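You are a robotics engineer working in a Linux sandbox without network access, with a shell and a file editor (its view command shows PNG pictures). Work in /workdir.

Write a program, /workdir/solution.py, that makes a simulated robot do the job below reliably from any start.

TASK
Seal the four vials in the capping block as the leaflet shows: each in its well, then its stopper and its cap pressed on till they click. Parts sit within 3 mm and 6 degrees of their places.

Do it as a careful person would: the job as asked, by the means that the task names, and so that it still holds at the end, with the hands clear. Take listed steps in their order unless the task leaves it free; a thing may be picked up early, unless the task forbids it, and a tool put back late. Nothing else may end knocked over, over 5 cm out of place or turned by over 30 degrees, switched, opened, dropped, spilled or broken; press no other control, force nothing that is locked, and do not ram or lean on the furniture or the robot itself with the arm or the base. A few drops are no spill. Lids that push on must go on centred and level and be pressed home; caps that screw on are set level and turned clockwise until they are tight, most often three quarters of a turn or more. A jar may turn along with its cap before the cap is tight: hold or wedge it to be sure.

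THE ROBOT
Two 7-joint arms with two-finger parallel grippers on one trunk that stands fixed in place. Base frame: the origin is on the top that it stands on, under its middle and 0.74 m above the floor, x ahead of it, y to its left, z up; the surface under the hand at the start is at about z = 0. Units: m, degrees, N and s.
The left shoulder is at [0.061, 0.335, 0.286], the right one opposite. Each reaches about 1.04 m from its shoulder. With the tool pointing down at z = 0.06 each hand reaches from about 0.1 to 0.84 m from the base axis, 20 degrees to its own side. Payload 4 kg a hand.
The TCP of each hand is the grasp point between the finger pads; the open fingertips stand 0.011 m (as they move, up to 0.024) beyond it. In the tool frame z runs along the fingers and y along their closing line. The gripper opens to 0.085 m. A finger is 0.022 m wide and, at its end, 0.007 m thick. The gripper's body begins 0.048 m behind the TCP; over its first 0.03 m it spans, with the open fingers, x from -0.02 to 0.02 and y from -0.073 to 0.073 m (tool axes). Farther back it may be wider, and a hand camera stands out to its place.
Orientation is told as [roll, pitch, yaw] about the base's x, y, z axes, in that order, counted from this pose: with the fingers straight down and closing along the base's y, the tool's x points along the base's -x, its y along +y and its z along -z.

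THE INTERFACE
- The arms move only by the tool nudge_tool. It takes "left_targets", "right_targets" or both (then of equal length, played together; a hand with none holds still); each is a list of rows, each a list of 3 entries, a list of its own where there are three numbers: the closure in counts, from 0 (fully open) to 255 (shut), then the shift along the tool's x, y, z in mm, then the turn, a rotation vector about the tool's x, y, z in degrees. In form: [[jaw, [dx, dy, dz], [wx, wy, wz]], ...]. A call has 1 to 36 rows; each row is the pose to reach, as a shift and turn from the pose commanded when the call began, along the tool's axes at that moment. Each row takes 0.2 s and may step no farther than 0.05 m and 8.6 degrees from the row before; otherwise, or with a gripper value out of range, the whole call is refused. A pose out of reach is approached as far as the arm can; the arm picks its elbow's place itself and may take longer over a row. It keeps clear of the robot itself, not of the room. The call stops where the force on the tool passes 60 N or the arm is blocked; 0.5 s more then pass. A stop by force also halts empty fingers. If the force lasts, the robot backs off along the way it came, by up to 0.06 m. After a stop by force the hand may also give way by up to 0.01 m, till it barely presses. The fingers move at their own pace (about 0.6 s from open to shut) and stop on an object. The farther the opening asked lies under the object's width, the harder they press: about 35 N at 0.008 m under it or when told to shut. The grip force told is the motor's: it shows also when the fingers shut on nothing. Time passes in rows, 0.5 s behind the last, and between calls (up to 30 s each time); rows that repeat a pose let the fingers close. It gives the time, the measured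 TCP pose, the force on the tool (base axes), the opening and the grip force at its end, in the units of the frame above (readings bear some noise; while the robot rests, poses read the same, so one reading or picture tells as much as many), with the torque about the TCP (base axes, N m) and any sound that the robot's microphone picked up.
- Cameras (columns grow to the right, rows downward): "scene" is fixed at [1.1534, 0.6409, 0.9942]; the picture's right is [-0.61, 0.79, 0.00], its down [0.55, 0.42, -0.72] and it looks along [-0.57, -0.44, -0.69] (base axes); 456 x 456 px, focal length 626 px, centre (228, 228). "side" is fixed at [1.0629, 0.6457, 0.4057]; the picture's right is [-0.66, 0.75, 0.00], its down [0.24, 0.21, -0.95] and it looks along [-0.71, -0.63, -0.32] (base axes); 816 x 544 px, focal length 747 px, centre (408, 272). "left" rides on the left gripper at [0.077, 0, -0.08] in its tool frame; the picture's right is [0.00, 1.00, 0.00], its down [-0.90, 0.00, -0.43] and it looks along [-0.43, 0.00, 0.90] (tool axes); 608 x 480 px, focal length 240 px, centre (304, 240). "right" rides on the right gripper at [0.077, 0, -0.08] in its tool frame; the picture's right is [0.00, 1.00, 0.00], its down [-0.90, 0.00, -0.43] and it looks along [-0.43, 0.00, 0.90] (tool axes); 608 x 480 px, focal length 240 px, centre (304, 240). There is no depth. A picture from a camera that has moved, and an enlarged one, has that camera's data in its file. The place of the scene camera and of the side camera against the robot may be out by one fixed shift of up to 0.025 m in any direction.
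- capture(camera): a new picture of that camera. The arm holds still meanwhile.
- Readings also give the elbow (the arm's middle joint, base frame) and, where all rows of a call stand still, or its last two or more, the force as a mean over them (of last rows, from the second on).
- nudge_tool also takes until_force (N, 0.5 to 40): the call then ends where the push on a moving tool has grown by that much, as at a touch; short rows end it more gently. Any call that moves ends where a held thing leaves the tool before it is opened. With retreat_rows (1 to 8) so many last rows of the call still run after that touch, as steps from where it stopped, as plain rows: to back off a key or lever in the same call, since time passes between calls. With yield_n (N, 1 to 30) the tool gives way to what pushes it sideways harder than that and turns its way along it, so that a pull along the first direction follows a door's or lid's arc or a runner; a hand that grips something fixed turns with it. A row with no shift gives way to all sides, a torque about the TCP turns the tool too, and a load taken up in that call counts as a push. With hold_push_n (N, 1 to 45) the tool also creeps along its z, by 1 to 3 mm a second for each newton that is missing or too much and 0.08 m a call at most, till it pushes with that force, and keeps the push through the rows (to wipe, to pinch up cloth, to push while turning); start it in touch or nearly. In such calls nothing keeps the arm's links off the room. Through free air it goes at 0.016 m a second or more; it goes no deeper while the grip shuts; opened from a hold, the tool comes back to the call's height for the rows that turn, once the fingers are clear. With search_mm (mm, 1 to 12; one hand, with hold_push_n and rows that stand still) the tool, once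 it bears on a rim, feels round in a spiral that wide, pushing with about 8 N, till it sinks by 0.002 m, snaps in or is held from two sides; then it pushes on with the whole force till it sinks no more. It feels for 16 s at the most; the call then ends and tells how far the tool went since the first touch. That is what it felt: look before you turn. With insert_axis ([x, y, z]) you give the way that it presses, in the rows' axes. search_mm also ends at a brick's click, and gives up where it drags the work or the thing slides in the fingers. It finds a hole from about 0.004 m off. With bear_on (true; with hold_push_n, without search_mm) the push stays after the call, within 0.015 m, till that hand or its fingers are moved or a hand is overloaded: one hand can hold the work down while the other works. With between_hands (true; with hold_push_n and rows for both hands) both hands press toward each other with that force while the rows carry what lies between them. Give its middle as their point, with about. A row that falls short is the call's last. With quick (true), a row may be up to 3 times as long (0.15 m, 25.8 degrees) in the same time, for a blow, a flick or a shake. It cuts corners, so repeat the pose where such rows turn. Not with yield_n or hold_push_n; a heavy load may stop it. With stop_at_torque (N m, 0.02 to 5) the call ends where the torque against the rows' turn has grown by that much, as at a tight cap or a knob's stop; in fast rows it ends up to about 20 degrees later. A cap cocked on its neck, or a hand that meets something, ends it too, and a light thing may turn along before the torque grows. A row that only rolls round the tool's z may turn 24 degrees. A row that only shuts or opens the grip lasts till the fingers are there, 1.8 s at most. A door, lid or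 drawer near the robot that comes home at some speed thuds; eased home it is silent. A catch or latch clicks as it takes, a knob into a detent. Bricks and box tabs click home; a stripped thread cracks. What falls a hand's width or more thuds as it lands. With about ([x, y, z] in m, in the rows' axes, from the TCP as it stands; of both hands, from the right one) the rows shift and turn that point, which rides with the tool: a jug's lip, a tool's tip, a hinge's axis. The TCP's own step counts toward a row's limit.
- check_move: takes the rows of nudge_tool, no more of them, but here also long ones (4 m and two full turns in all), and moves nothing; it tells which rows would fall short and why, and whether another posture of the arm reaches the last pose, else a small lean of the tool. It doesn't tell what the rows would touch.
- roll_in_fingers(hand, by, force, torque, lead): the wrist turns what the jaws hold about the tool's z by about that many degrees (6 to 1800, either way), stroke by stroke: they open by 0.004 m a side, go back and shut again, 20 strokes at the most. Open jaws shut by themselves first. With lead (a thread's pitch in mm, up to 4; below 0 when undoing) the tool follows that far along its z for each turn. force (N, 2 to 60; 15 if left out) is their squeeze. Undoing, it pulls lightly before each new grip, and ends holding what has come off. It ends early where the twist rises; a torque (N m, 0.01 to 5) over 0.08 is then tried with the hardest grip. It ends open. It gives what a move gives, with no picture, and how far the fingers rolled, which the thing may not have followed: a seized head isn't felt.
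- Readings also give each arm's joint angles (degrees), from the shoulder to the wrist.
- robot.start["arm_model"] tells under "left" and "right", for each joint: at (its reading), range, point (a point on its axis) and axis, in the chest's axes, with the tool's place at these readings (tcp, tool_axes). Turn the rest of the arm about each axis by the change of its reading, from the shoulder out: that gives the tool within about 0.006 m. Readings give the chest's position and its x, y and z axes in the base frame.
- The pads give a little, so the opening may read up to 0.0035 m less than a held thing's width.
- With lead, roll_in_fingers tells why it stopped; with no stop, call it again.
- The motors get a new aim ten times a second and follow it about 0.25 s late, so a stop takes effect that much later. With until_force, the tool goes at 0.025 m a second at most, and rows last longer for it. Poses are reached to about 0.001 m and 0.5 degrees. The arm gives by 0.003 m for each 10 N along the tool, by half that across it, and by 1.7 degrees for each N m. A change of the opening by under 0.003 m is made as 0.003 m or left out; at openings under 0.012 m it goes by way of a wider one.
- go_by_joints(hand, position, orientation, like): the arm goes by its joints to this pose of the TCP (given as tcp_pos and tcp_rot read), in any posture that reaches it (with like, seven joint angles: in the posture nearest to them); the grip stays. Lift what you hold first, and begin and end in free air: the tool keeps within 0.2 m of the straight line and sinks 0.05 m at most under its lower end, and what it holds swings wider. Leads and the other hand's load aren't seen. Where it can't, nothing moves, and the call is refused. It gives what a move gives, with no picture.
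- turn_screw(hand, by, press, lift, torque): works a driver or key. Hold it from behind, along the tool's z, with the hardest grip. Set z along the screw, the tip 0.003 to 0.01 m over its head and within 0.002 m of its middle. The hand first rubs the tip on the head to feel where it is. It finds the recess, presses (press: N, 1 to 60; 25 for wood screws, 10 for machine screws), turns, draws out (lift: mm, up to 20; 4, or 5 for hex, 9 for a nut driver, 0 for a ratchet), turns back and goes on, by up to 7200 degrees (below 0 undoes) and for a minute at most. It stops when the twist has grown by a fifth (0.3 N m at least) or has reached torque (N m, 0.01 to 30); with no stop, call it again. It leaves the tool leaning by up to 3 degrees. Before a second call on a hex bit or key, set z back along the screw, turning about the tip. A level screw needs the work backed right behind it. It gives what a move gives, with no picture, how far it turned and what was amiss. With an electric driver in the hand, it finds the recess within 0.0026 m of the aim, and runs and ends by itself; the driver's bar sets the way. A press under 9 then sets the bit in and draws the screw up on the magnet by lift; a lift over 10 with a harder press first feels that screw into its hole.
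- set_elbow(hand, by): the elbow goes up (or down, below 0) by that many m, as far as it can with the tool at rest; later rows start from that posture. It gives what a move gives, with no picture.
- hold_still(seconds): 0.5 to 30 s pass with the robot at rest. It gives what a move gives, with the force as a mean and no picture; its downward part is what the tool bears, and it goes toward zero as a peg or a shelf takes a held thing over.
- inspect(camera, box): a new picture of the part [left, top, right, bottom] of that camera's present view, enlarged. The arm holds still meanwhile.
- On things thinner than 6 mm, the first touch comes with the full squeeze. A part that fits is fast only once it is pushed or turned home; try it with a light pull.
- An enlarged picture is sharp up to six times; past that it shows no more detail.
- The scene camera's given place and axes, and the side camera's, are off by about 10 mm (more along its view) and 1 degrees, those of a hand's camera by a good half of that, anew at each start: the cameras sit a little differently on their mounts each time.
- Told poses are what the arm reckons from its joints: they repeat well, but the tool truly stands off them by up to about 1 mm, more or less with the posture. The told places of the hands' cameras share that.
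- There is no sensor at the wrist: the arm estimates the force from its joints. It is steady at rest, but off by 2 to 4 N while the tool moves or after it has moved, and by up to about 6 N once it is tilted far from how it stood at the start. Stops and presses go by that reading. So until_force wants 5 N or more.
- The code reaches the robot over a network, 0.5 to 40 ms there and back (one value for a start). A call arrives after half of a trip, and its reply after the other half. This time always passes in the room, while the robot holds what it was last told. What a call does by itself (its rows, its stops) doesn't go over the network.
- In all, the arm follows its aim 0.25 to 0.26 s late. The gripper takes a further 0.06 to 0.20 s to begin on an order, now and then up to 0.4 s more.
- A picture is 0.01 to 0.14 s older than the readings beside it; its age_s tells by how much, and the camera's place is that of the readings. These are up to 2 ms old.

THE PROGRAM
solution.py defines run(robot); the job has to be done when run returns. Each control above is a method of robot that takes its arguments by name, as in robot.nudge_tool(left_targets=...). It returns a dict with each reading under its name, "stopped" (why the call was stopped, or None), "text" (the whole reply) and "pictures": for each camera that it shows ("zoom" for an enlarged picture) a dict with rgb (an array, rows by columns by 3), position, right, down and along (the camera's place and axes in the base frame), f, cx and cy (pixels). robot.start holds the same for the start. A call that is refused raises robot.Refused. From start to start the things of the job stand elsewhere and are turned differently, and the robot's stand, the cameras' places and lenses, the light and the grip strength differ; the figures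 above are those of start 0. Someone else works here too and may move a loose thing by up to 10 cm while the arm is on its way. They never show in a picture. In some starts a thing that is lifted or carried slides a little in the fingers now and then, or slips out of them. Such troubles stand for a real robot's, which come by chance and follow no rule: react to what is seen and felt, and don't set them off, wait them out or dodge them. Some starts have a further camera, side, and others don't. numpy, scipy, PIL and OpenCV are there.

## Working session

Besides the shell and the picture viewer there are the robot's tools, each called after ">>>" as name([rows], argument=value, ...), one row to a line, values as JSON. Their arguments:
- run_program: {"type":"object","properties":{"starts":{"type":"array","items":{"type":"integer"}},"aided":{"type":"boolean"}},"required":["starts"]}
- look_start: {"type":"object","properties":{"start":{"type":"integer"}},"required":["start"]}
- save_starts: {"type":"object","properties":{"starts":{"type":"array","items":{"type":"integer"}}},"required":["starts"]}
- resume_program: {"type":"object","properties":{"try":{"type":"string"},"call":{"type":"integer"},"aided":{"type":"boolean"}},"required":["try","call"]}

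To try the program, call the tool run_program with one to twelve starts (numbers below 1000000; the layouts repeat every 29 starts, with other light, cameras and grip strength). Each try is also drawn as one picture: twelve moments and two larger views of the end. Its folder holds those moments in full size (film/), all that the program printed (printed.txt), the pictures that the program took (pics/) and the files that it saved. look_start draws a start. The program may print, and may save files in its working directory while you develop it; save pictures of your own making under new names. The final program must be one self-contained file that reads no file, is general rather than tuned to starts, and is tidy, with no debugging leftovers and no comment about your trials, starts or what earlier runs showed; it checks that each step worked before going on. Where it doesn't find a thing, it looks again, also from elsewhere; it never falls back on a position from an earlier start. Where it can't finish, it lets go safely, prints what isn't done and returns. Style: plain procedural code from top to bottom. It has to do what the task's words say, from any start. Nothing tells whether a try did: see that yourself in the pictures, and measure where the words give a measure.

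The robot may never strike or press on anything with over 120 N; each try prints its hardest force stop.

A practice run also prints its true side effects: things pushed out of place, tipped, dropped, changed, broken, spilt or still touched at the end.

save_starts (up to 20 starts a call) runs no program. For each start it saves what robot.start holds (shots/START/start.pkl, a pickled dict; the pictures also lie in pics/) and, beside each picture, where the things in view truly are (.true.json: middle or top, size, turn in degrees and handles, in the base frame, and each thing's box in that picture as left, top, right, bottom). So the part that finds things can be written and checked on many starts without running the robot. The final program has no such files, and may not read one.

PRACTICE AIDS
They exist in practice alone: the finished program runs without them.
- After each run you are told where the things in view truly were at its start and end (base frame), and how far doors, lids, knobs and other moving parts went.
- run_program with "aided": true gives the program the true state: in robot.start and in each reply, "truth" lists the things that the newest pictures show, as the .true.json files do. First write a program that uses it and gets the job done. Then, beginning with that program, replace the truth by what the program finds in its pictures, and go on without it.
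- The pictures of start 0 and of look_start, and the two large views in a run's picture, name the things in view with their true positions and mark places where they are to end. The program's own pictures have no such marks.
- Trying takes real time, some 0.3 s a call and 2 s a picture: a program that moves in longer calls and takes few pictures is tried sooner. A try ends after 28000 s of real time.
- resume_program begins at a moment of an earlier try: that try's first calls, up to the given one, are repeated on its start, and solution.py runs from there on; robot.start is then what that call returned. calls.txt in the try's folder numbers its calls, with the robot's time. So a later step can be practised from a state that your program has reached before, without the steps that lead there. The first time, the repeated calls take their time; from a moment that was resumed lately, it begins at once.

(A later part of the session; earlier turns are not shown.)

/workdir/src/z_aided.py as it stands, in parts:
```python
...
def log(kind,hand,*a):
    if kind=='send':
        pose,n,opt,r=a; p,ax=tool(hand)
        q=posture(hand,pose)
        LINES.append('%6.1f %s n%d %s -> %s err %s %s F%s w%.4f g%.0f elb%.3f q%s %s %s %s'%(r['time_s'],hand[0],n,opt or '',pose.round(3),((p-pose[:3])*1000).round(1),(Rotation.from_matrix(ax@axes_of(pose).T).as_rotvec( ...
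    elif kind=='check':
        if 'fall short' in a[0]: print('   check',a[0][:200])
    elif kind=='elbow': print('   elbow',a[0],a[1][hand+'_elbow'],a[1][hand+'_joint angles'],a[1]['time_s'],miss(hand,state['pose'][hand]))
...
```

>>> run_program(starts=[1,2,20,28], aided=true)

```text
start 1: the program ran to its end; ended at 307 s after 323 calls; force stops 0; side effects: none; picture: runs/016_start1/film.png
truly, at the start (base frame, m): vial capping block middle [0.363, 0.098, 0.013], turned -178.0 degrees; large clear vial middle [0.627, 0.076, 0.044], turned 127.0 degrees; small amber vial middle [0.422, 0.199, 0.035], turned 82.0 degrees; small amber vial middle [0.746, 0.237, 0.035], turned 70.0 degrees; large clear vial middle [0.727, 0.021, 0.044], turned 11.0 degrees; orange vial stopper middle [0.337, 0.184, 0.006], turned 167.0 degrees; blue vial cap middle [0.402, -0.058, 0.007], turned -104.0 degrees; black vial stopper middle [0.495, -0.097, 0.006], turned -61.0 degrees; red vial cap middle [0.24, -0.042, 0.007], turned -108.0 degrees; black vial stopper middle [0.175, 0.126, 0.006], turned 19.0 degrees; red vial cap middle [0.138, -0.041, 0.007], turned 121.0 degrees; orange vial stopper middle [0.091, 0.118, 0.006], turned 128.0 degrees; blue vial cap middle [0.256, 0.203, 0.007], turned 160.0 degrees; vial sealing leaflet middle [0.428, -0.25, 0.133], turned 174.0 degrees; cracked brown pump rotor middle [0.815, -0.07, 0.018], turned -180.0 degrees
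truly, at the end (base frame, m): vial capping block middle [0.363, 0.098, 0.013], turned -178.0 degrees; large clear vial middle [0.465, 0.102, 0.05], turned 120.0 degrees; small amber vial middle [0.329, 0.098, 0.041], turned 59.0 degrees; small amber vial middle [0.397, 0.099, 0.041], turned 47.0 degrees; large clear vial middle [0.261, 0.095, 0.05], turned 41.0 degrees; orange vial stopper middle [0.465, 0.102, 0.092], turned 167.0 degrees; blue vial cap middle [0.261, 0.095, 0.094], turned -74.0 degrees; black vial stopper middle [0.397, 0.099, 0.074], turned -69.0 degrees; red vial cap middle [0.397, 0.099, 0.076], turned -116.0 degrees; black vial stopper middle [0.329, 0.098, 0.074], turned 4.0 degrees; red vial cap middle [0.329, 0.098, 0.076], turned 105.0 degrees; orange vial stopper middle [0.261, 0.095, 0.092], turned 103.0 degrees; blue vial cap middle [0.465, 0.102, 0.096], turned 138.0 degrees
ALL DONE

start 2: the program ran to its end; ended at 93 s after 98 calls; force stops 0; side effects: fv vial0 is still touched; picture: runs/016_start2/film.png
truly, at the start (base frame, m): vial capping block middle [0.136, 0.033, 0.013], turned 80.0 degrees; large clear vial middle [0.198, 0.351, 0.044], turned 51.0 degrees; small amber vial middle [0.247, 0.019, 0.035], turned 10.0 degrees; small amber vial middle [0.372, 0.407, 0.035], turned -80.0 degrees; large clear vial middle [0.049, 0.432, 0.044], turned 5.0 degrees; orange vial stopper middle [0.244, 0.198, 0.006], turned 138.0 degrees; blue vial cap middle [0.228, -0.271, 0.007], turned 90.0 degrees; black vial stopper middle [0.173, 0.275, 0.006], turned 114.0 degrees; red vial cap middle [0.385, 0.135, 0.007], turned 149.0 degrees; black vial stopper middle [0.021, 0.14, 0.006], turned 32.0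 degrees; red vial cap middle [0.291, -0.125, 0.007], turned -118.0 degrees; orange vial stopper middle [0.28, 0.088, 0.006], turned 139.0 degrees; blue vial cap middle [0.365, -0.149, 0.007], turned -120.0 degrees; vial sealing leaflet middle [0.543, 0.152, 0.133], turned -91.0 degrees; cracked brown pump rotor middle [0.37, 0.515, 0.018], turned -90.0 degrees; white pump rotor middle [0.37, 0.605, 0.018], turned -90.0 degrees
truly, at the end (base frame, m): vial capping block middle [0.136, 0.033, 0.013], turned 80.0 degrees; large clear vial middle [0.193, 0.355, 0.106], turned 52.0 degrees; small amber vial middle [0.142, 0.067, 0.041], turned 32.0 degrees; small amber vial middle [0.372, 0.407, 0.035], turned -80.0 degrees; large clear vial middle [0.049, 0.432, 0.044], turned 5.0 degrees; orange vial stopper middle [0.244, 0.198, 0.006], turned 138.0 degrees; blue vial cap middle [0.228, -0.271, 0.007], turned 90.0 degrees; black vial stopper middle [0.173, 0.275, 0.006], turned 114.0 degrees; red vial cap middle [0.385, 0.135, 0.007], turned 149.0 degrees; black vial stopper middle [0.021, 0.14, 0.006], turned 32.0 degrees; red vial cap middle [0.291, -0.125, 0.007], turned -118.0 degrees; orange vial stopper middle [0.28, 0.088, 0.006], turned 139.0 degrees; blue vial cap middle [0.365, -0.149, 0.007], turned -120.0 degrees; white pump rotor middle [0.2, 0.53, 0.018], turned -90.0 degrees; cracked brown pump rotor middle [0.37, 0.515, 0.018], turned -90.0 degrees; white pump rotor middle [0.37, 0.605, 0.018], turned -90.0 degrees
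LOST [{'name': 'large clear vial', 'centre': [0.193, 0.355, 0.044], 'size': [0.049, 0.049, 0.088], 'yaw': 52.0, 'tilt': 0, 'foot_top_z': [0.0, 0.088]}, {'name': 'large clear vial', 'centre': [0.193, 0
no carry

start 20: the program ran to its end; ended at 164 s after 143 calls; force stops 0; side effects: fv vial2 is still touched; picture: runs/016_start20/film.png
truly, at the start (base frame, m): vial capping block middle [0.237, -0.432, 0.013], turned -90.0 degrees; large clear vial middle [0.168, -0.044, 0.044], turned -100.0 degrees; small amber vial middle [0.341, -0.343, 0.035], turned 174.0 degrees; small amber vial middle [0.094, -0.238, 0.035], turned 124.0 degrees; large clear vial middle [0.307, -0.185, 0.044], turned 33.0 degrees; orange vial stopper middle [0.158, -0.337, 0.006], turned 110.0 degrees; blue vial cap middle [0.361, -0.446, 0.007], turned 65.0 degrees; black vial stopper middle [0.21, -0.126, 0.006], turned 108.0 degrees; red vial cap middle [0.167, -0.772, 0.007], turned 179.0 degrees; black vial stopper middle [0.122, -0.637, 0.006], turned -98.0 degrees; red vial cap middle [0.141, -0.425, 0.007], turned -168.0 degrees; orange vial stopper middle [0.219, -0.607, 0.006], turned -164.0 degrees; blue vial cap middle [0.072, -0.766, 0.007], turned -74.0 degrees; cracked brown pump rotor middle [0.37, 0.015, 0.018], turned -90.0 degrees; white pump rotor middle [0.37, 0.105, 0.018], turned -90.0 degrees; vial sealing leaflet middle [0.554, -0.506, 0.133], turned -83.0 degrees
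truly, at the end (base frame, m): vial capping block middle [0.237, -0.432, 0.013], turned -90.0 degrees; large clear vial middle [0.237, -0.534, 0.05], turned 137.0 degrees; small amber vial middle [0.237, -0.466, 0.041], turned 129.0 degrees; small amber vial middle [0.095, -0.238, 0.086], turned 124.0 degrees; large clear vial middle [0.237, -0.33, 0.05], turned 26.0 degrees; orange vial stopper middle [0.158, -0.337, 0.006], turned 110.0 degrees; blue vial cap middle [0.361, -0.446, 0.007], turned 65.0 degrees; black vial stopper middle [0.21, -0.126, 0.006], turned 108.0 degrees; red vial cap middle [0.167, -0.772, 0.007], turned 179.0 degrees; black vial stopper middle [0.122, -0.637, 0.006], turned -98.0 degrees; red vial cap middle [0.141, -0.425, 0.007], turned -168.0 degrees; orange vial stopper middle [0.219, -0.607, 0.006], turned -164.0 degrees; blue vial cap middle [0.072, -0.766, 0.007], turned -74.0 degrees; white pump rotor middle [0.2, 0.03, 0.018], turned -90.0 degrees; cracked brown pump rotor middle [0.37, 0.015, 0.018], turned -90.0 degrees; white pump rotor middle [0.37, 0.105, 0.018], turned -90.0 degrees
no carry

start 28: the program ran to its end; ended at 355 s after 341 calls; force stops 0; side effects: none; picture: runs/016_start28/film.png
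truly, at the start (base frame, m): vial capping block middle [0.127, 0.112, 0.013], turned 100.0 degrees; large clear vial middle [0.34, 0.136, 0.044], turned -126.0 degrees; small amber vial middle [0.264, 0.419, 0.035], turned 146.0 degrees; small amber vial middle [0.248, 0.208, 0.035], turned -89.0 degrees; large clear vial middle [0.103, 0.425, 0.044], turned 7.0 degrees; orange vial stopper middle [0.262, 0.344, 0.006], turned 21.0 degrees; blue vial cap middle [0.32, -0.287, 0.007], turned -31.0 degrees; black vial stopper middle [0.133, -0.162, 0.006], turned 172.0 degrees; red vial cap middle [0.247, -0.096, 0.007], turned -83.0 degrees; black vial stopper middle [0.302, -0.062, 0.006], turned 127.0 degrees; red vial cap middle [0.182, -0.313, 0.007], turned 172.0 degrees; orange vial stopper middle [0.373, 0.029, 0.006], turned 28.0 degrees; blue vial cap middle [0.298, 0.028, 0.007], turned -147.0 degrees; vial sealing leaflet middle [0.524, 0.136, 0.133], turned -85.0 degrees; cracked brown pump rotor middle [0.37, 0.515, 0.018], turned -90.0 degrees
truly, at the end (base frame, m): vial capping block middle [0.127, 0.112, 0.013], turned 100.0 degrees; large clear vial middle [0.144, 0.012, 0.05], turned -102.0 degrees; small amber vial middle [0.133, 0.078, 0.041], turned 161.0 degrees; small amber vial middle [0.121, 0.146, 0.041], turned -63.0 degrees; large clear vial middle [0.109, 0.212, 0.05], turned -92.0 degrees; orange vial stopper middle [0.109, 0.212, 0.092], turned 25.0 degrees; blue vial cap middle [0.109, 0.212, 0.094], turned -81.0 degrees; black vial stopper middle [0.133, 0.078, 0.074], turned -180.0 degrees; red vial cap middle [0.121, 0.146, 0.076], turned -75.0 degrees; red vial cap middle [0.133, 0.078, 0.076], turned 172.0 degrees;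 orange vial stopper middle [0.144, 0.012, 0.092], turned -1.0 degrees; blue vial cap middle [0.144, 0.012, 0.094], turned -123.0 degrees; white pump rotor middle [0.2, 0.53, 0.018], turned -90.0 degrees; cracked brown pump rotor middle [0.37, 0.515, 0.018], turned -90.0 degrees; white pump rotor middle [0.37, 0.605, 0.018], turned -90.0 degrees
MISSED [ 0.247 -0.096] {'name': 'red vial cap', 'centre': [0.268, -0.037, 0.007], 'size': [0.032, 0.032, 0.014], 'yaw': -90.0, 'tilt': 0, 'foot_top_z': [0.0, 0.014]}
ALL DONE
```

```bash
cd /workdir; cat > lg.sh <<'E'
#!/bin/bash
sed 's/stopped in row.*tool got/STOP/' $1/log.txt | cut -c1-${2:-190}
E
chmod +x lg.sh; ./lg.sh runs/016_start2 | tail -42; echo; ./lg.sh runs/016_start20 | tail -22; for s in 1 28; do ./lg.sh runs/016_start$s | grep 'PLAN\|pressed\|released\|check\|in hand' | awk '/in hand/{gsub(/[][]/,"");if($3*$3+$5*$5>2.5||$NF>2)print;next}{print}'; done
```

```text
  63.4 r n13  -> [  0.24    0.026   0.15  135.      0.   ] err [ 0.4 -0.3 -0.3] [ 0.3  0.3 -0.1] F[0.9, -0.9, -1.1] w0.0582 g0 elb0.003 q[  66   23    4  109   -3   47 -105]   
  64.3 r n2  -> [  0.247   0.019   0.104 135.      0.   ] err [ 0.8 -0.2 -0.7] [0.1 0.4 0. ] F[0.7, -1.1, -1.7] w0.0582 g0 elb0.002 q[  64   28    4  113   -3   39 -103]   
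  65.8 r n5  -> [  0.247   0.019   0.052 135.      0.   ] err [ 0.1  0.2 -0.2] [-0.  -0.1  0. ] F[0.8, -1.7, 0.1] w0.0582 g0 elb0.005 q[  64   34    4  116   -4   30 -103]   
  67.2 r n1  -> [  0.247   0.019   0.052 135.      0.   ] err [0.  0.2 0.1] [-0.  -0.1  0. ] F[0.5, -1.8, 0.4] w0.0419 g38 elb0.005 q[  64   34    4  116   -4   30 -103]   
   foot [ 0.0505  0.     52.0998] [-0.  0. 52.]
   in hand [0.  0.2 0. ] tilt 0
  68.4 r n3  -> [  0.247   0.019   0.104 135.      0.   ] err [0.3 0.4 0.3] [-0.  -0.1  0. ] F[-1.3, 0.0, -2.0] w0.0419 g38 elb0.006 q[  65   28    5  113   -3   39 -104]   
   in hand [-0.1  0.6  0.2] tilt 0
  70.5 r n6  -> [  0.133   0.07    0.106 157.5     0.   ] err [-0.3 -0.8 -0.7] [-0.   0.2  0. ] F[0.2, -1.9, -3.9] w0.0419 g38 elb0.012 q[  78   29   -2  111    1   40 -103]   
   in hand [0.9 0.1 0.2] tilt 0
  71.3 r n1  -> [  0.142   0.067   0.084 157.5     0.   ] err [0.6 0.3 0.2] [ 0.1  0.2 -0.1] F[-1.5, -1.3, -0.6] w0.0419 g38 elb0.012 q[  76   31   -2  112    1   37 -102]   
   in hand [ 0.5 -0.4  0.2] tilt 0
  73.7 r n8 {'until_force': 6} -> [  0.142   0.067   0.056 157.5     0.   ] err [-0.1  0.7  2. ] [ 0.1  0.2 -0.1] F[2.1, -2.1, 0.2] w0.0419 g38 elb0.012 q[  77   34   -2  113    1   32 -102]
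   foot z 0.0002998745929957275
  74.6 r n1  -> [  0.142   0.067   0.058 157.5     0.   ] err [ 0.   0.  -0.1] [ 0.1  0.2 -0.1] F[2.4, -2.1, -0.2] w0.0525 g0 elb0.012 q[  77   34   -2  113    1   32 -102]   
  75.9 r n4  -> [  0.142   0.067   0.128 157.5     0.   ] err [-0.1 -0.4 -0.1] [ 0.1  0.2 -0.1] F[0.8, -1.0, -0.9] w0.0525 g0 elb0.011 q[  77   26   -2  110    1   44 -102]   
   released [0.096  0.5165] [0.006, 0.076] 0
PLAN clear vial [0.198 0.351] 3 right 0 -127.5 -127.5 0.8
  80.3 r n13  -> [  0.192   0.343   0.168 232.5     0.   ] err [-1.4  0.2  0.2] [-0.2 -0.3  0.5] F[1.0, -1.5, -1.2] w0.0656 g0 elb0.027 q[ 76  63 -16  28  14  90 -30]   
  81.2 r n2  -> [   0.198    0.351    0.122 -127.5      0.   ] err [-0.6 -0.8 -0.9] [-0.1  0.1 -0.2] F[0.2, -2.6, -0.1] w0.0656 g0 elb0.030 q[ 75  66 -15  30  14  85 -30]   
  82.9 r n6  -> [   0.198    0.351    0.06  -127.5      0.   ] err [-0.5 -0.1 -0.3] [-0.1  0.1 -0.2] F[-0.2, -0.2, -1.5] w0.0656 g0 elb0.033 q[ 75  69 -15  36  14  77 -31]   
  84.2 r n1  -> [   0.198    0.351    0.06  -127.5      0.   ] err [-0.5  0.   0.1] [0.  0.  0.3] F[-0.7, 0.5, -1.2] w0.0486 g38 elb0.032 q[ 75  69 -15  36  14  77 -31]   
   foot [ 0.3023  0.     60.1   ] [-0.  0. 60.]
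   in hand [0.  0.4 0. ] tilt 0
  85.4 r n4  -> [   0.198    0.351    0.122 -127.5      0.   ] err [-0.3 -0.2  0.8] [ 0.3 -0.1 -0.1] F[0.4, -1.5, -0.7] w0.0406 g0 elb0.029 q[ 75  66 -15  31  14  84 -30] stopped in row 4 (r
   in hand [-0.5 -6.1 62.7] tilt 0
   in hand [-0.5 -6.1 62.7] tilt 0
LOST [{'name': 'large clear vial', 'centre': [0.193, 0.355, 0.044], 'size': [0.049, 0.049, 0.088], 'yaw': 52.0, 'tilt': 0, 'foot_top_z': [0.0, 0.088]}, {'name': 'large clear vial', 'centre':
PLAN clear vial [0.193 0.355] 3 right 0 -127.5 -127.5 1.0
  87.7 r n2  -> [  0.187   0.347   0.168 232.5     0.   ] err [ 0.6 -0.2  0. ] [ 0.2 -0.  -0.2] F[1.0, -0.9, -0.9] w0.0656 g0 elb0.027 q[ 76  63 -15  28  13  90 -31]   
  88.6 r n2  -> [   0.193    0.355    0.122 -127.5      0.   ] err [-0.2  0.4 -0.4] [-0.2  0.1 -0.2] F[1.6, -2.0, -1.4] w0.0656 g0 elb0.027 q[ 76  67 -14  27  13  86 -30]   
  90.3 r n6  -> [   0.193    0.355    0.06  -127.5      0.   ] err [-0.1 -1.  -0.3] [-0.3  0.1 -0.2] F[-1.4, -2.0, -2.2] w0.0656 g0 elb0.030 q[ 75  69 -14  34  13  78 -31]   
  91.5 r n1  -> [   0.193    0.355    0.06  -127.5      0.   ] err [0.  0.4 0.1] [ 0.4 -0.   0.3] F[-1.1, -1.3, -0.5] w0.0486 g38 elb0.031 q[ 75  69 -14  35  14  77 -31]   
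   foot [-0.6333  0.     60.0963] [-0.  0. 60.]
   in hand [0.  0.5 0. ] tilt 1
  92.8 r n4  -> [   0.193    0.355    0.122 -127.5      0.   ] err [0.3 0.  0.8] [0.1 0.  0.3] F[0.0, -2.6, -2.1] w0.0486 g38 elb0.026 q[ 76  67 -14  28  13  86 -30]   
   in hand [ 0.3 -0.1 -0.3] tilt 0
   check right hand would fall short: row 4, 5, 6, 7, 8, 9, 10, 11, 12, 13, 14, 15, 16, 17, 18, 19, 20, 21, 22, 23, 24, 25 (row 4: the arm would meet the other arm; short by 0.009 m and 0.0 
   check right hand would fall short: row 4, 5, 6, 7, 8, 9, 10, 11, 12, 13, 14, 15, 16, 17, 18, 19, 20, 21, 22, 23, 24, 25 (row 4: the arm would meet the other arm; short by 0.009 m and 0.0 
   check right hand would fall short: row 4, 5, 6, 7, 8, 9, 10, 11, 12, 13, 14, 15, 16, 17, 18, 19, 20, 21, 22, 23, 24, 25 (row 4: the arm would meet the other arm; short by 0.009 m and 0.0 
   check right hand would fall short: row 4, 5, 6, 7, 8, 9, 10, 11, 12, 13, 14, 15, 16, 17, 18, 19, 20, 21, 22, 23 (row 4: the arm would meet the other arm; short by 0.005 m and 0.0 degrees;
no carry

   check left hand would fall short: row 26, 27, 28, 29, 30 (row 26: the arm would meet the other arm; short by 0.004 m and 0.0 degrees; another posture of the arm reaches the last pose)
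   check left hand would fall short: row 26, 27, 28, 29, 30 (row 26: the arm would meet the other arm; short by 0.007 m and 0.0 degrees; another posture of the arm reaches the last pose)
PLAN amber vial [ 0.094 -0.238] 1 left -12 -67.5 -60.0 4.4
   check left hand would fall short: row 28, 29, 30 (row 28: the arm would meet the other arm; short by 0.044 m and 0.0 degrees; another posture of the arm reaches the last pose)
   check left hand would fall short: row 28, 29, 30 (row 28: the arm would meet the other arm; short by 0.045 m and 0.0 degrees; another posture of the arm reaches the last pose)
   check left hand would fall short: row 28, 29, 30 (row 28: the arm would meet the other arm; short by 0.044 m and 0.0 degrees; another posture of the arm reaches the last pose)
   check left hand would fall short: row 28, 29, 30 (row 28: the arm would meet the other arm; short by 0.044 m and 0.0 degrees; another posture of the arm reaches the last pose)
PLAN amber vial [ 0.094 -0.238] 1 left -12 -127.5 -120.0 4.7
 154.1 l n13  -> [  0.29    0.142   0.26  231.551  -7.443] err [-0.1 -1.6  0.9] [ 0.4  0.1 -0.1] F[0.2, 0.2, -0.2] w0.0577 g0 elb0.004 q[ 39   2   7 114  -8  65 -79]   
 157.8 l n12  -> [  0.098  -0.233   0.15  232.5   -12.   ] err [0.5 0.3 2.1] [-0.1  0.1 -0.2] F[1.3, 0.7, -1.0] w0.0577 g0 elb0.014 q[  79   37   -3   86   -9   50 -128]   
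 159.0 l n2  -> [   0.094   -0.238    0.104 -127.5    -12.   ] err [-0.5 -0.2  1.2] [-0.2  0.2  0.2] F[-0.3, 0.1, -1.8] w0.0577 g0 elb0.015 q[  80   41   -3   88  -10   43 -128]   
 161.3 l n5  -> [   0.094   -0.238    0.052 -127.5    -12.   ] err [-0.8 -0.8  0.7] [-0.3  0.1  0.2] F[1.8, 0.0, 0.0] w0.0577 g0 elb0.017 q[  80   46   -3   90  -11   36 -126]   
 162.5 l n1  -> [   0.094   -0.238    0.052 -127.5    -12.   ] err [ 0.5 -0.8  0.5] [-0.1  0.1 -0.2] F[0.5, 1.9, 1.7] w0.0421 g30 elb0.017 q[  80   46   -3   89  -10   37 -126]   
   foot [11.3249  0.     51.265 ] [10.8114  0.     50.8637]
   in hand [ 0.6 -0.1 -0.1] tilt 0
 163.7 l n3  -> [   0.094   -0.238    0.104 -127.5    -12.   ] err [ 0.2 -0.4 -0. ] [-0.   0.  -0.2] F[0.8, 0.4, -1.5] w0.0421 g30 elb0.013 q[  80   41   -2   87  -10   43 -127]   
   in hand [0.5 0.4 0.4] tilt 0
   check left hand would fall short: row 2 (row 2: the arm would meet the other arm; short by 0.04 m and 0.0 degrees; another posture of the arm reaches the last pose)
   check left hand would fall short: row 2 (row 2: the arm would meet the other arm; short by 0.04 m and 0.0 degrees; another posture of the arm reaches the last pose)
   check left hand would fall short: row 2 (row 2: the arm would meet the other arm; short by 0.04 m and 0.0 degrees; another posture of the arm reaches the last pose)
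   check left hand would fall short: row 2 (row 2: the arm would meet the other arm; short by 0.041 m and 0.0 degrees; another posture of the arm reaches the last pose)
no carry
PLAN clear vial [0.627 0.076] 0 left 0 7.5 0.0 0.9
   released [0.0621 0.4403] [0.006, 0.094] 0
PLAN amber vial [0.746 0.237] 1 left 0 30.0 7.5 0.9
   released [ 0.0207 -0.1866] [0.006, 0.076] 0
PLAN amber vial [0.422 0.199] 2 left 0 22.5 0.0 0.9
   released [-0.0207  0.1866] [0.006, 0.076] 0
PLAN clear vial [0.727 0.021] 3 left -12 15.0 45.0 1.4
   released [-0.0621 -0.4403] [0.006, 0.094] 0
PLAN black stopper [ 0.495 -0.097] 1 left 0 75.0 67.5 0.3
   released [ 1.0207 -0.1866] [0.069, 0.081] 0
   pressed [ 0.0207 -0.1866] [0.068, 0.08] 0
PLAN orange stopper [0.337 0.184] 0 left 0 75.0 75.0 0.4
   released [ 0.0621 -0.5597] [0.087, 0.099] 0
   pressed [0.0621 0.4403] [0.086, 0.098] 0
PLAN orange stopper [0.091 0.118] 3 right 0 -90.0 -112.5 0.8
   released [-0.0621  0.5597] [0.087, 0.099] 0
   pressed [-0.0621  0.5597] [0.086, 0.098] 0
PLAN black stopper [0.175 0.126] 2 right 0 -142.5 -157.5 0.4
   released [-0.0207  0.1866] [0.069, 0.081] 0
   pressed [-0.0207  1.1866] [0.068, 0.08] 0
PLAN blue cap [0.256 0.203] 0 right 0 -142.5 -165.0 0.3
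   released [0.0621 0.4403] [0.089, 0.102] 0
   pressed [0.0621 0.4403] [0.089, 0.102] 0
PLAN blue cap [ 0.402 -0.058] 3 right 0 -172.5 -142.5 0.3
   released [-0.0621  0.5597] [0.089, 0.102] 0
   pressed [-0.0621  0.5597] [0.088, 0.101] 0
PLAN red cap [ 0.24  -0.042] 1 right 0 -150.0 -157.5 0.3
   released [ 0.0207 -0.1866] [0.071, 0.084] 0
   pressed [ 0.0207 -0.1866] [0.07, 0.083] 0
PLAN red cap [ 0.138 -0.041] 2 right 0 -157.5 -172.5 0.8
   released [-0.0207  0.1866] [0.071, 0.084] 0
   pressed [-0.0207  1.1866] [0.07, 0.083] 0
PLAN clear vial [0.34  0.136] 0 right 0 135.0 157.5 1.0
   released [-0.7121  0.4504] [0.006, 0.094] 0
PLAN amber vial [0.248 0.208] 2 right 0 157.5 172.5 0.8
   released [-0.096  -0.4835] [0.006, 0.076] 0
PLAN amber vial [0.264 0.419] 1 right 12 -105.0 -90.0 2.4
   released [0.096  0.4835] [0.006, 0.076] 0
PLAN clear vial [0.103 0.425] 3 left -33 -142.5 120.0 5.9
   released [-0.2879 -0.4504] [0.006, 0.094] 0
PLAN orange stopper [0.373 0.029] 0 left 0 135.0 105.0 0.3
   released [-0.7121 -0.5496] [0.087, 0.099] 0
   pressed [-0.7121  0.4504] [0.086, 0.098] 0
PLAN black stopper [ 0.133 -0.162] 1 left 0 97.5 105.0 0.7
   released [ 0.096  -0.5165] [0.069, 0.081] 0
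   pressed [ 0.096  -0.5165] [0.068, 0.08] 0
PLAN black stopper [ 0.302 -0.062] 2 right 0 -135.0 -97.5 0.8
   released [-0.096  -0.4835] [0.069, 0.081] 0
   pressed [-1.096   0.5165] [0.068, 0.08] 0
PLAN orange stopper [0.262 0.344] 3 right -12 157.5 157.5 1.2
   in hand  0.9 -0.2 -0.2 tilt 3
   in hand  0.4  0.6 -0.8 tilt 3
   in hand  1.  -0.4 -0.5 tilt 4
   in hand  1.   0.4 -0.8 tilt 4
   released [-0.2879 -0.4504] [0.087, 0.099] 0
   pressed [-0.2879 -0.4504] [0.086, 0.098] 0
PLAN blue cap [0.298 0.028] 0 right 0 142.5 165.0 0.4
   released [-0.7121  0.4504] [0.089, 0.102] 0
   pressed [-0.7121  0.4504] [0.088, 0.101] 0
PLAN red cap [ 0.247 -0.096] 2 right 0 142.5 157.5 0.5
PLAN red cap [ 0.268 -0.037] 2 right 0 142.5 157.5 0.4
   released [-0.096   0.5165] [0.071, 0.084] 0
   pressed [-0.096   0.5165] [0.07, 0.083] 0
PLAN blue cap [ 0.32  -0.287] 3 right -12 -150.0 157.5 1.7
   released [-0.2879 -0.4504] [0.089, 0.102] 0
   pressed [-0.2879 -0.4504] [0.088, 0.101] 0
PLAN red cap [ 0.182 -0.313] 1 left -12 142.5 142.5 1.7
   released [0.096  0.4835] [0.071, 0.084] 0
   pressed [ 0.096  -0.5165] [0.07, 0.083] 0
```

```bash
cd /workdir && grep -n "stopped in row 4 (r" runs/016_start2/log.txt | cut -c150-600; grep -A22 "PLAN blue cap \[0.256" runs/016_start1/log.txt | sed 's/stopped in row \([0-9]*\).*tool got/STOP\1/' | cut -c1-200 | tail -14; grep -h "until_force': 28" runs/016_start{1,28}/log.txt | sed 's/stopped in row \([0-9]*\).*tool got/STOP\1/; s/-> .* err/err/; s/elb.*\] S/ S/' | cut -c1-150; grep -B3 -A3 "0.44 " runs/016_start2/log.txt | cut -c1-180 | head -20;  grep "0.44 " runs/016_start20/log.txt | cut -c1-180; grep -c . runs/016_start2/calls.txt
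```

```text
 66 -15  31  14  84 -30] stopped in row 4 (right hand): the held thing left the tool; the commanded pose is now the measured one  
 234.0 r n9  -> [  0.455   0.099   0.178 195.      0.   ] err [-0.5 -0.6 -0.7] [0.1 0.  0.1] F[-0.1, -0.6, 0.8] w0.0360 g40 elb0.027 q[ 54  43  14  67 -10  71 -25]   
   in hand [-0.   0.5  0.7] tilt 0
 234.9 r n2  -> [   0.465    0.102    0.131 -165.       0.   ] err [-0.  -0.4 -0.4] [ 0.1 -0.1  0.1] F[-1.0, 0.5, 1.9] w0.0360 g40 elb0.028 q[ 53  47  13  69 -10  65 -25]   
   in hand [0.  0.2 0.6] tilt 0
 236.5 r n5 {'until_force': 6} -> [   0.465    0.102    0.113 -165.       0.   ] err [0.1 0.6 2.8] [ 0.1 -0.2  0.1] F[-0.9, -0.5, 4.1] w0.0360 g40 elb0.028 q[ 53  48  13  70 -11  63 -24]   
   foot z 0.8017684708555295
 237.4 r n1  -> [   0.465    0.102    0.113 -165.       0.   ] err [0.2 0.3 0.5] [ 0.1 -0.2  0.1] F[-0.6, -0.1, -0.1] w0.0460 g0 elb0.028 q[ 53  48  13  70 -11  63 -24]  snap 
 238.3 r n2  -> [   0.465    0.102    0.15  -165.       0.   ] err [0.5 0.4 0.4] [ 0.  -0.1  0.1] F[-0.3, -0.1, 1.6] w0.0460 g0 elb0.031 q[ 54  46  14  67 -11  68 -24]   
   released [0.0621 0.4403] [0.089, 0.102] 0
 239.5 r n1  -> [   0.465    0.102    0.15  -165.       0.   ] err [-0.7 -0.1 -0.5] [0. 0. 0.] F[-1.7, -0.9, 1.4] w0.0000 g28 elb0.031 q[ 54  46  14  67 -11  68 -24]   
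 240.2 r n1  -> [   0.465    0.102    0.13  -165.       0.   ] err [ 0.7 -0.2  0.3] [0. 0. 0.] F[0.1, 1.1, 0.0] w0.0000 g28 elb0.031 q[ 54  47  14  68 -11  66 -24]   
 242.6 r n12 {'until_force': 28} -> [   0.465    0.102    0.096 -165.       0.   ] err [ 0.4  0.  30.7] [ 0.2 -0.   0. ] F[-0.8, -0.4, 1.4] w0.0000 g34 elb0.033 q[ 53  47  14  69 -11  65 -24] STOP9  
 243.5 r n2  -> [   0.465    0.102    0.166 -165.       0.   ] err [-0.7 -0.8 -1. ] [ 0.1  0.1 -0.1] F[-0.4, 0.7, 0.6] w0.0000 g28 elb0.029 q[ 53  45  14  66 -11  70 -25]   
   pressed [0.0621 0.4403] [0.089, 0.102] 0
 142.9 l n12 {'until_force': 28} err [ 0.4 -1.  29. ] [ 0.1  0.1 -0.3] F[0.1, 0.6, 2.9] w0.0000 g35  STOP8 snap 
 160.8 l n12 {'until_force': 28} err [ 0.4 -0.4 29. ] [-0.  -0.4 -0. ] F[0.9, 0.3, 0.9] w0.0000 g26  STOP8 snap 
 203.6 r n12 {'until_force': 28} err [ 0.5  0.8 29.6] [ 0.1 -0.2 -0. ] F[-0.5, 0.1, 3.2] w0.0000 g35  STOP8 snap 
 224.4 r n12 {'until_force': 28} err [ 0.5  0.1 29.3] [ 0.  -0.1 -0. ] F[-0.3, -1.0, 2.2] w0.0000 g34  STOP8 snap 
 242.6 r n12 {'until_force': 28} err [ 0.4  0.  30.7] [ 0.2 -0.   0. ] F[-0.8, -0.4, 1.4] w0.0000 g34  STOP9  
 260.6 r n12 {'until_force': 28} err [ 0.4  0.6 29.1] [ 0.4  0.  -0.2] F[0.2, -0.3, 2.7] w0.0000 g35  STOP9 snap 
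 279.0 r n12 {'until_force': 28} err [ 0.4  0.2 29.3] [0.2 0.1 0.1] F[-0.6, -0.2, 2.5] w0.0000 g35  STOP9 snap 
 298.8 r n12 {'until_force': 28} err [ 0.4  0.6 29.1] [ 0.1  0.2 -0.1] F[-0.7, -0.5, 2.3] w0.0000 g35  STOP9 snap 
 176.1 l n12 {'until_force': 28} err [ 0.2 -1.4 29.1] [-0.  -0.2 -0.2] F[1.5, -0.4, 1.8] w0.0000 g24  STOP7 snap 
 195.1 l n12 {'until_force': 28} err [ 0.5 -0.4 29.1] [-0.1 -0.1  0.1] F[-0.1, 1.5, 1.1] w0.0000 g23  STOP6 snap 
 221.4 r n12 {'until_force': 28} err [ 0.   0.5 29.2] [ 0.   0.1 -0. ] F[-1.5, 1.6, 0.9] w0.0000 g24  STOP8 snap 
 243.4 r n12 {'until_force': 28} err [ 0.   1.6 29.1] [ 0.5 -0.3 -0. ] F[0.1, 2.8, -1.2] w0.0000 g27  STOP10 snap 
 264.0 r n12 {'until_force': 28} err [-0.5  0.9 29. ] [ 0.2 -0.1  0.1] F[-0.1, 1.9, 2.9] w0.0000 g24  STOP8 snap 
 292.4 r n12 {'until_force': 28} err [-0.1  0.6 29.3] [ 0.3 -0.  -0.1] F[-1.0, 3.2, -1.2] w0.0000 g24  STOP9 snap 
 315.3 r n12 {'until_force': 28} err [ 0.   1.2 29.1] [ 0.3  0.1 -0.1] F[0.0, 0.4, 1.5] w0.0000 g24  STOP10 snap 
 348.9 l n12 {'until_force': 28} err [ 0.6 -1.  28.7] [-0.  -0.5 -0.1] F[0.6, 0.8, 1.3] w0.0000 g24  STOP7 snap 
  29.1 r n8  -> [ 0.347 -0.214  0.35  52.     0.   ] err [-0.2  0.5 -0.3] [0.  0.  0.1] F[0.7, -2.9, -1.3] w0.0000 g30 elb0.006 q[   2    0  -20   98    0   81 -150]   
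12 parts [ 0.136  0.033 80.   ]
PLAN clear vial [0.198 0.351] 3 right 0 -127.5 -127.5 1.4
  34.4 l n16  -> [  0.24    0.544   0.44  230.      0.   ] err [ 0.1 -0.2 -0.3] [0. 0. 0.] F[0.9, 1.9, -0.9] w0.0000 g31 elb0.003 q[-66  -4 -14  86  -1  98   2]   
  37.9 r n12  -> [  0.136   0.033   0.21  123.175   0.   ] err [ 0.  -0.3 -0.2] [-0.2  0.1 -0.1] F[1.0, -2.0, -1.8] w0.0000 g31 elb0.092 q[  43   21  -46  107   18   59 -153]   
   elbow [ 0.0822 -0.2239  0.6924] [0.149, -0.233, 0.6858] [50.5, 18.7, -35.5, 107.5, 12.6, 58.0, -148.2] 39.0 (np.float64(0.0007071067811864932), np.float64(0.16011665855140006))
  42.0 r n12  -> [  0.136   0.033   0.21  213.175   0.   ] err [ 0.   0.2 -0.3] [ 0.  -0.2  0.1] F[0.9, -1.0, -0.4] w0.0000 g30 elb0.124 q[ 36  25 -57 107  24  61 -70]   
  41.4 r n14  -> [  0.24   -0.544   0.44  130.      0.   ] err [ 0.2 -0.4 -0.4] [-0.1 -0.1  0.2] F[-0.7, 0.0, -1.0] w0.0000 g31 elb0.034 q[-10  -7  35  87   4  98  -5]   
   elbow [0.1263 0.0444 0.5877] [0.1731, 0.0531, 0.5821] [68.8, 45.6, -18.5, 57.9, 13.4, 78.4, -52.9] 50.3 (np.float64(0.0009209424642518186), np.float64(0.10261945721483859))
   elbow [0.1263 0.0444 0.5877] [0.1751, 0.0541, 0.582] [68.5, 45.6, -19.4, 58.1, 14.1, 78.3, 36.6] 55.0 (np.float64(0.0008729544887854291), np.float64(0.158550828780765))
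  93.8 l n16  -> [  0.24    0.544   0.44  230.      0.   ] err [ 0.8 -0.5 -0.3] [-0.   0.1 -0. ] F[1.3, 0.7, -1.8] w0.0000 g30 elb0.235 q[ 56 -32  58  88  28 109 -43]   
 149.2 r n10  -> [  0.24   -0.544   0.44  130.      0.   ] err [ 0.6 -1.  -0.3] [ 0.2  0.1 -0. ] F[-0.7, 0.6, -0.6] w0.0000 g24 elb0.032 q[-11  -6  34  87   4  98  -5]   
98
```

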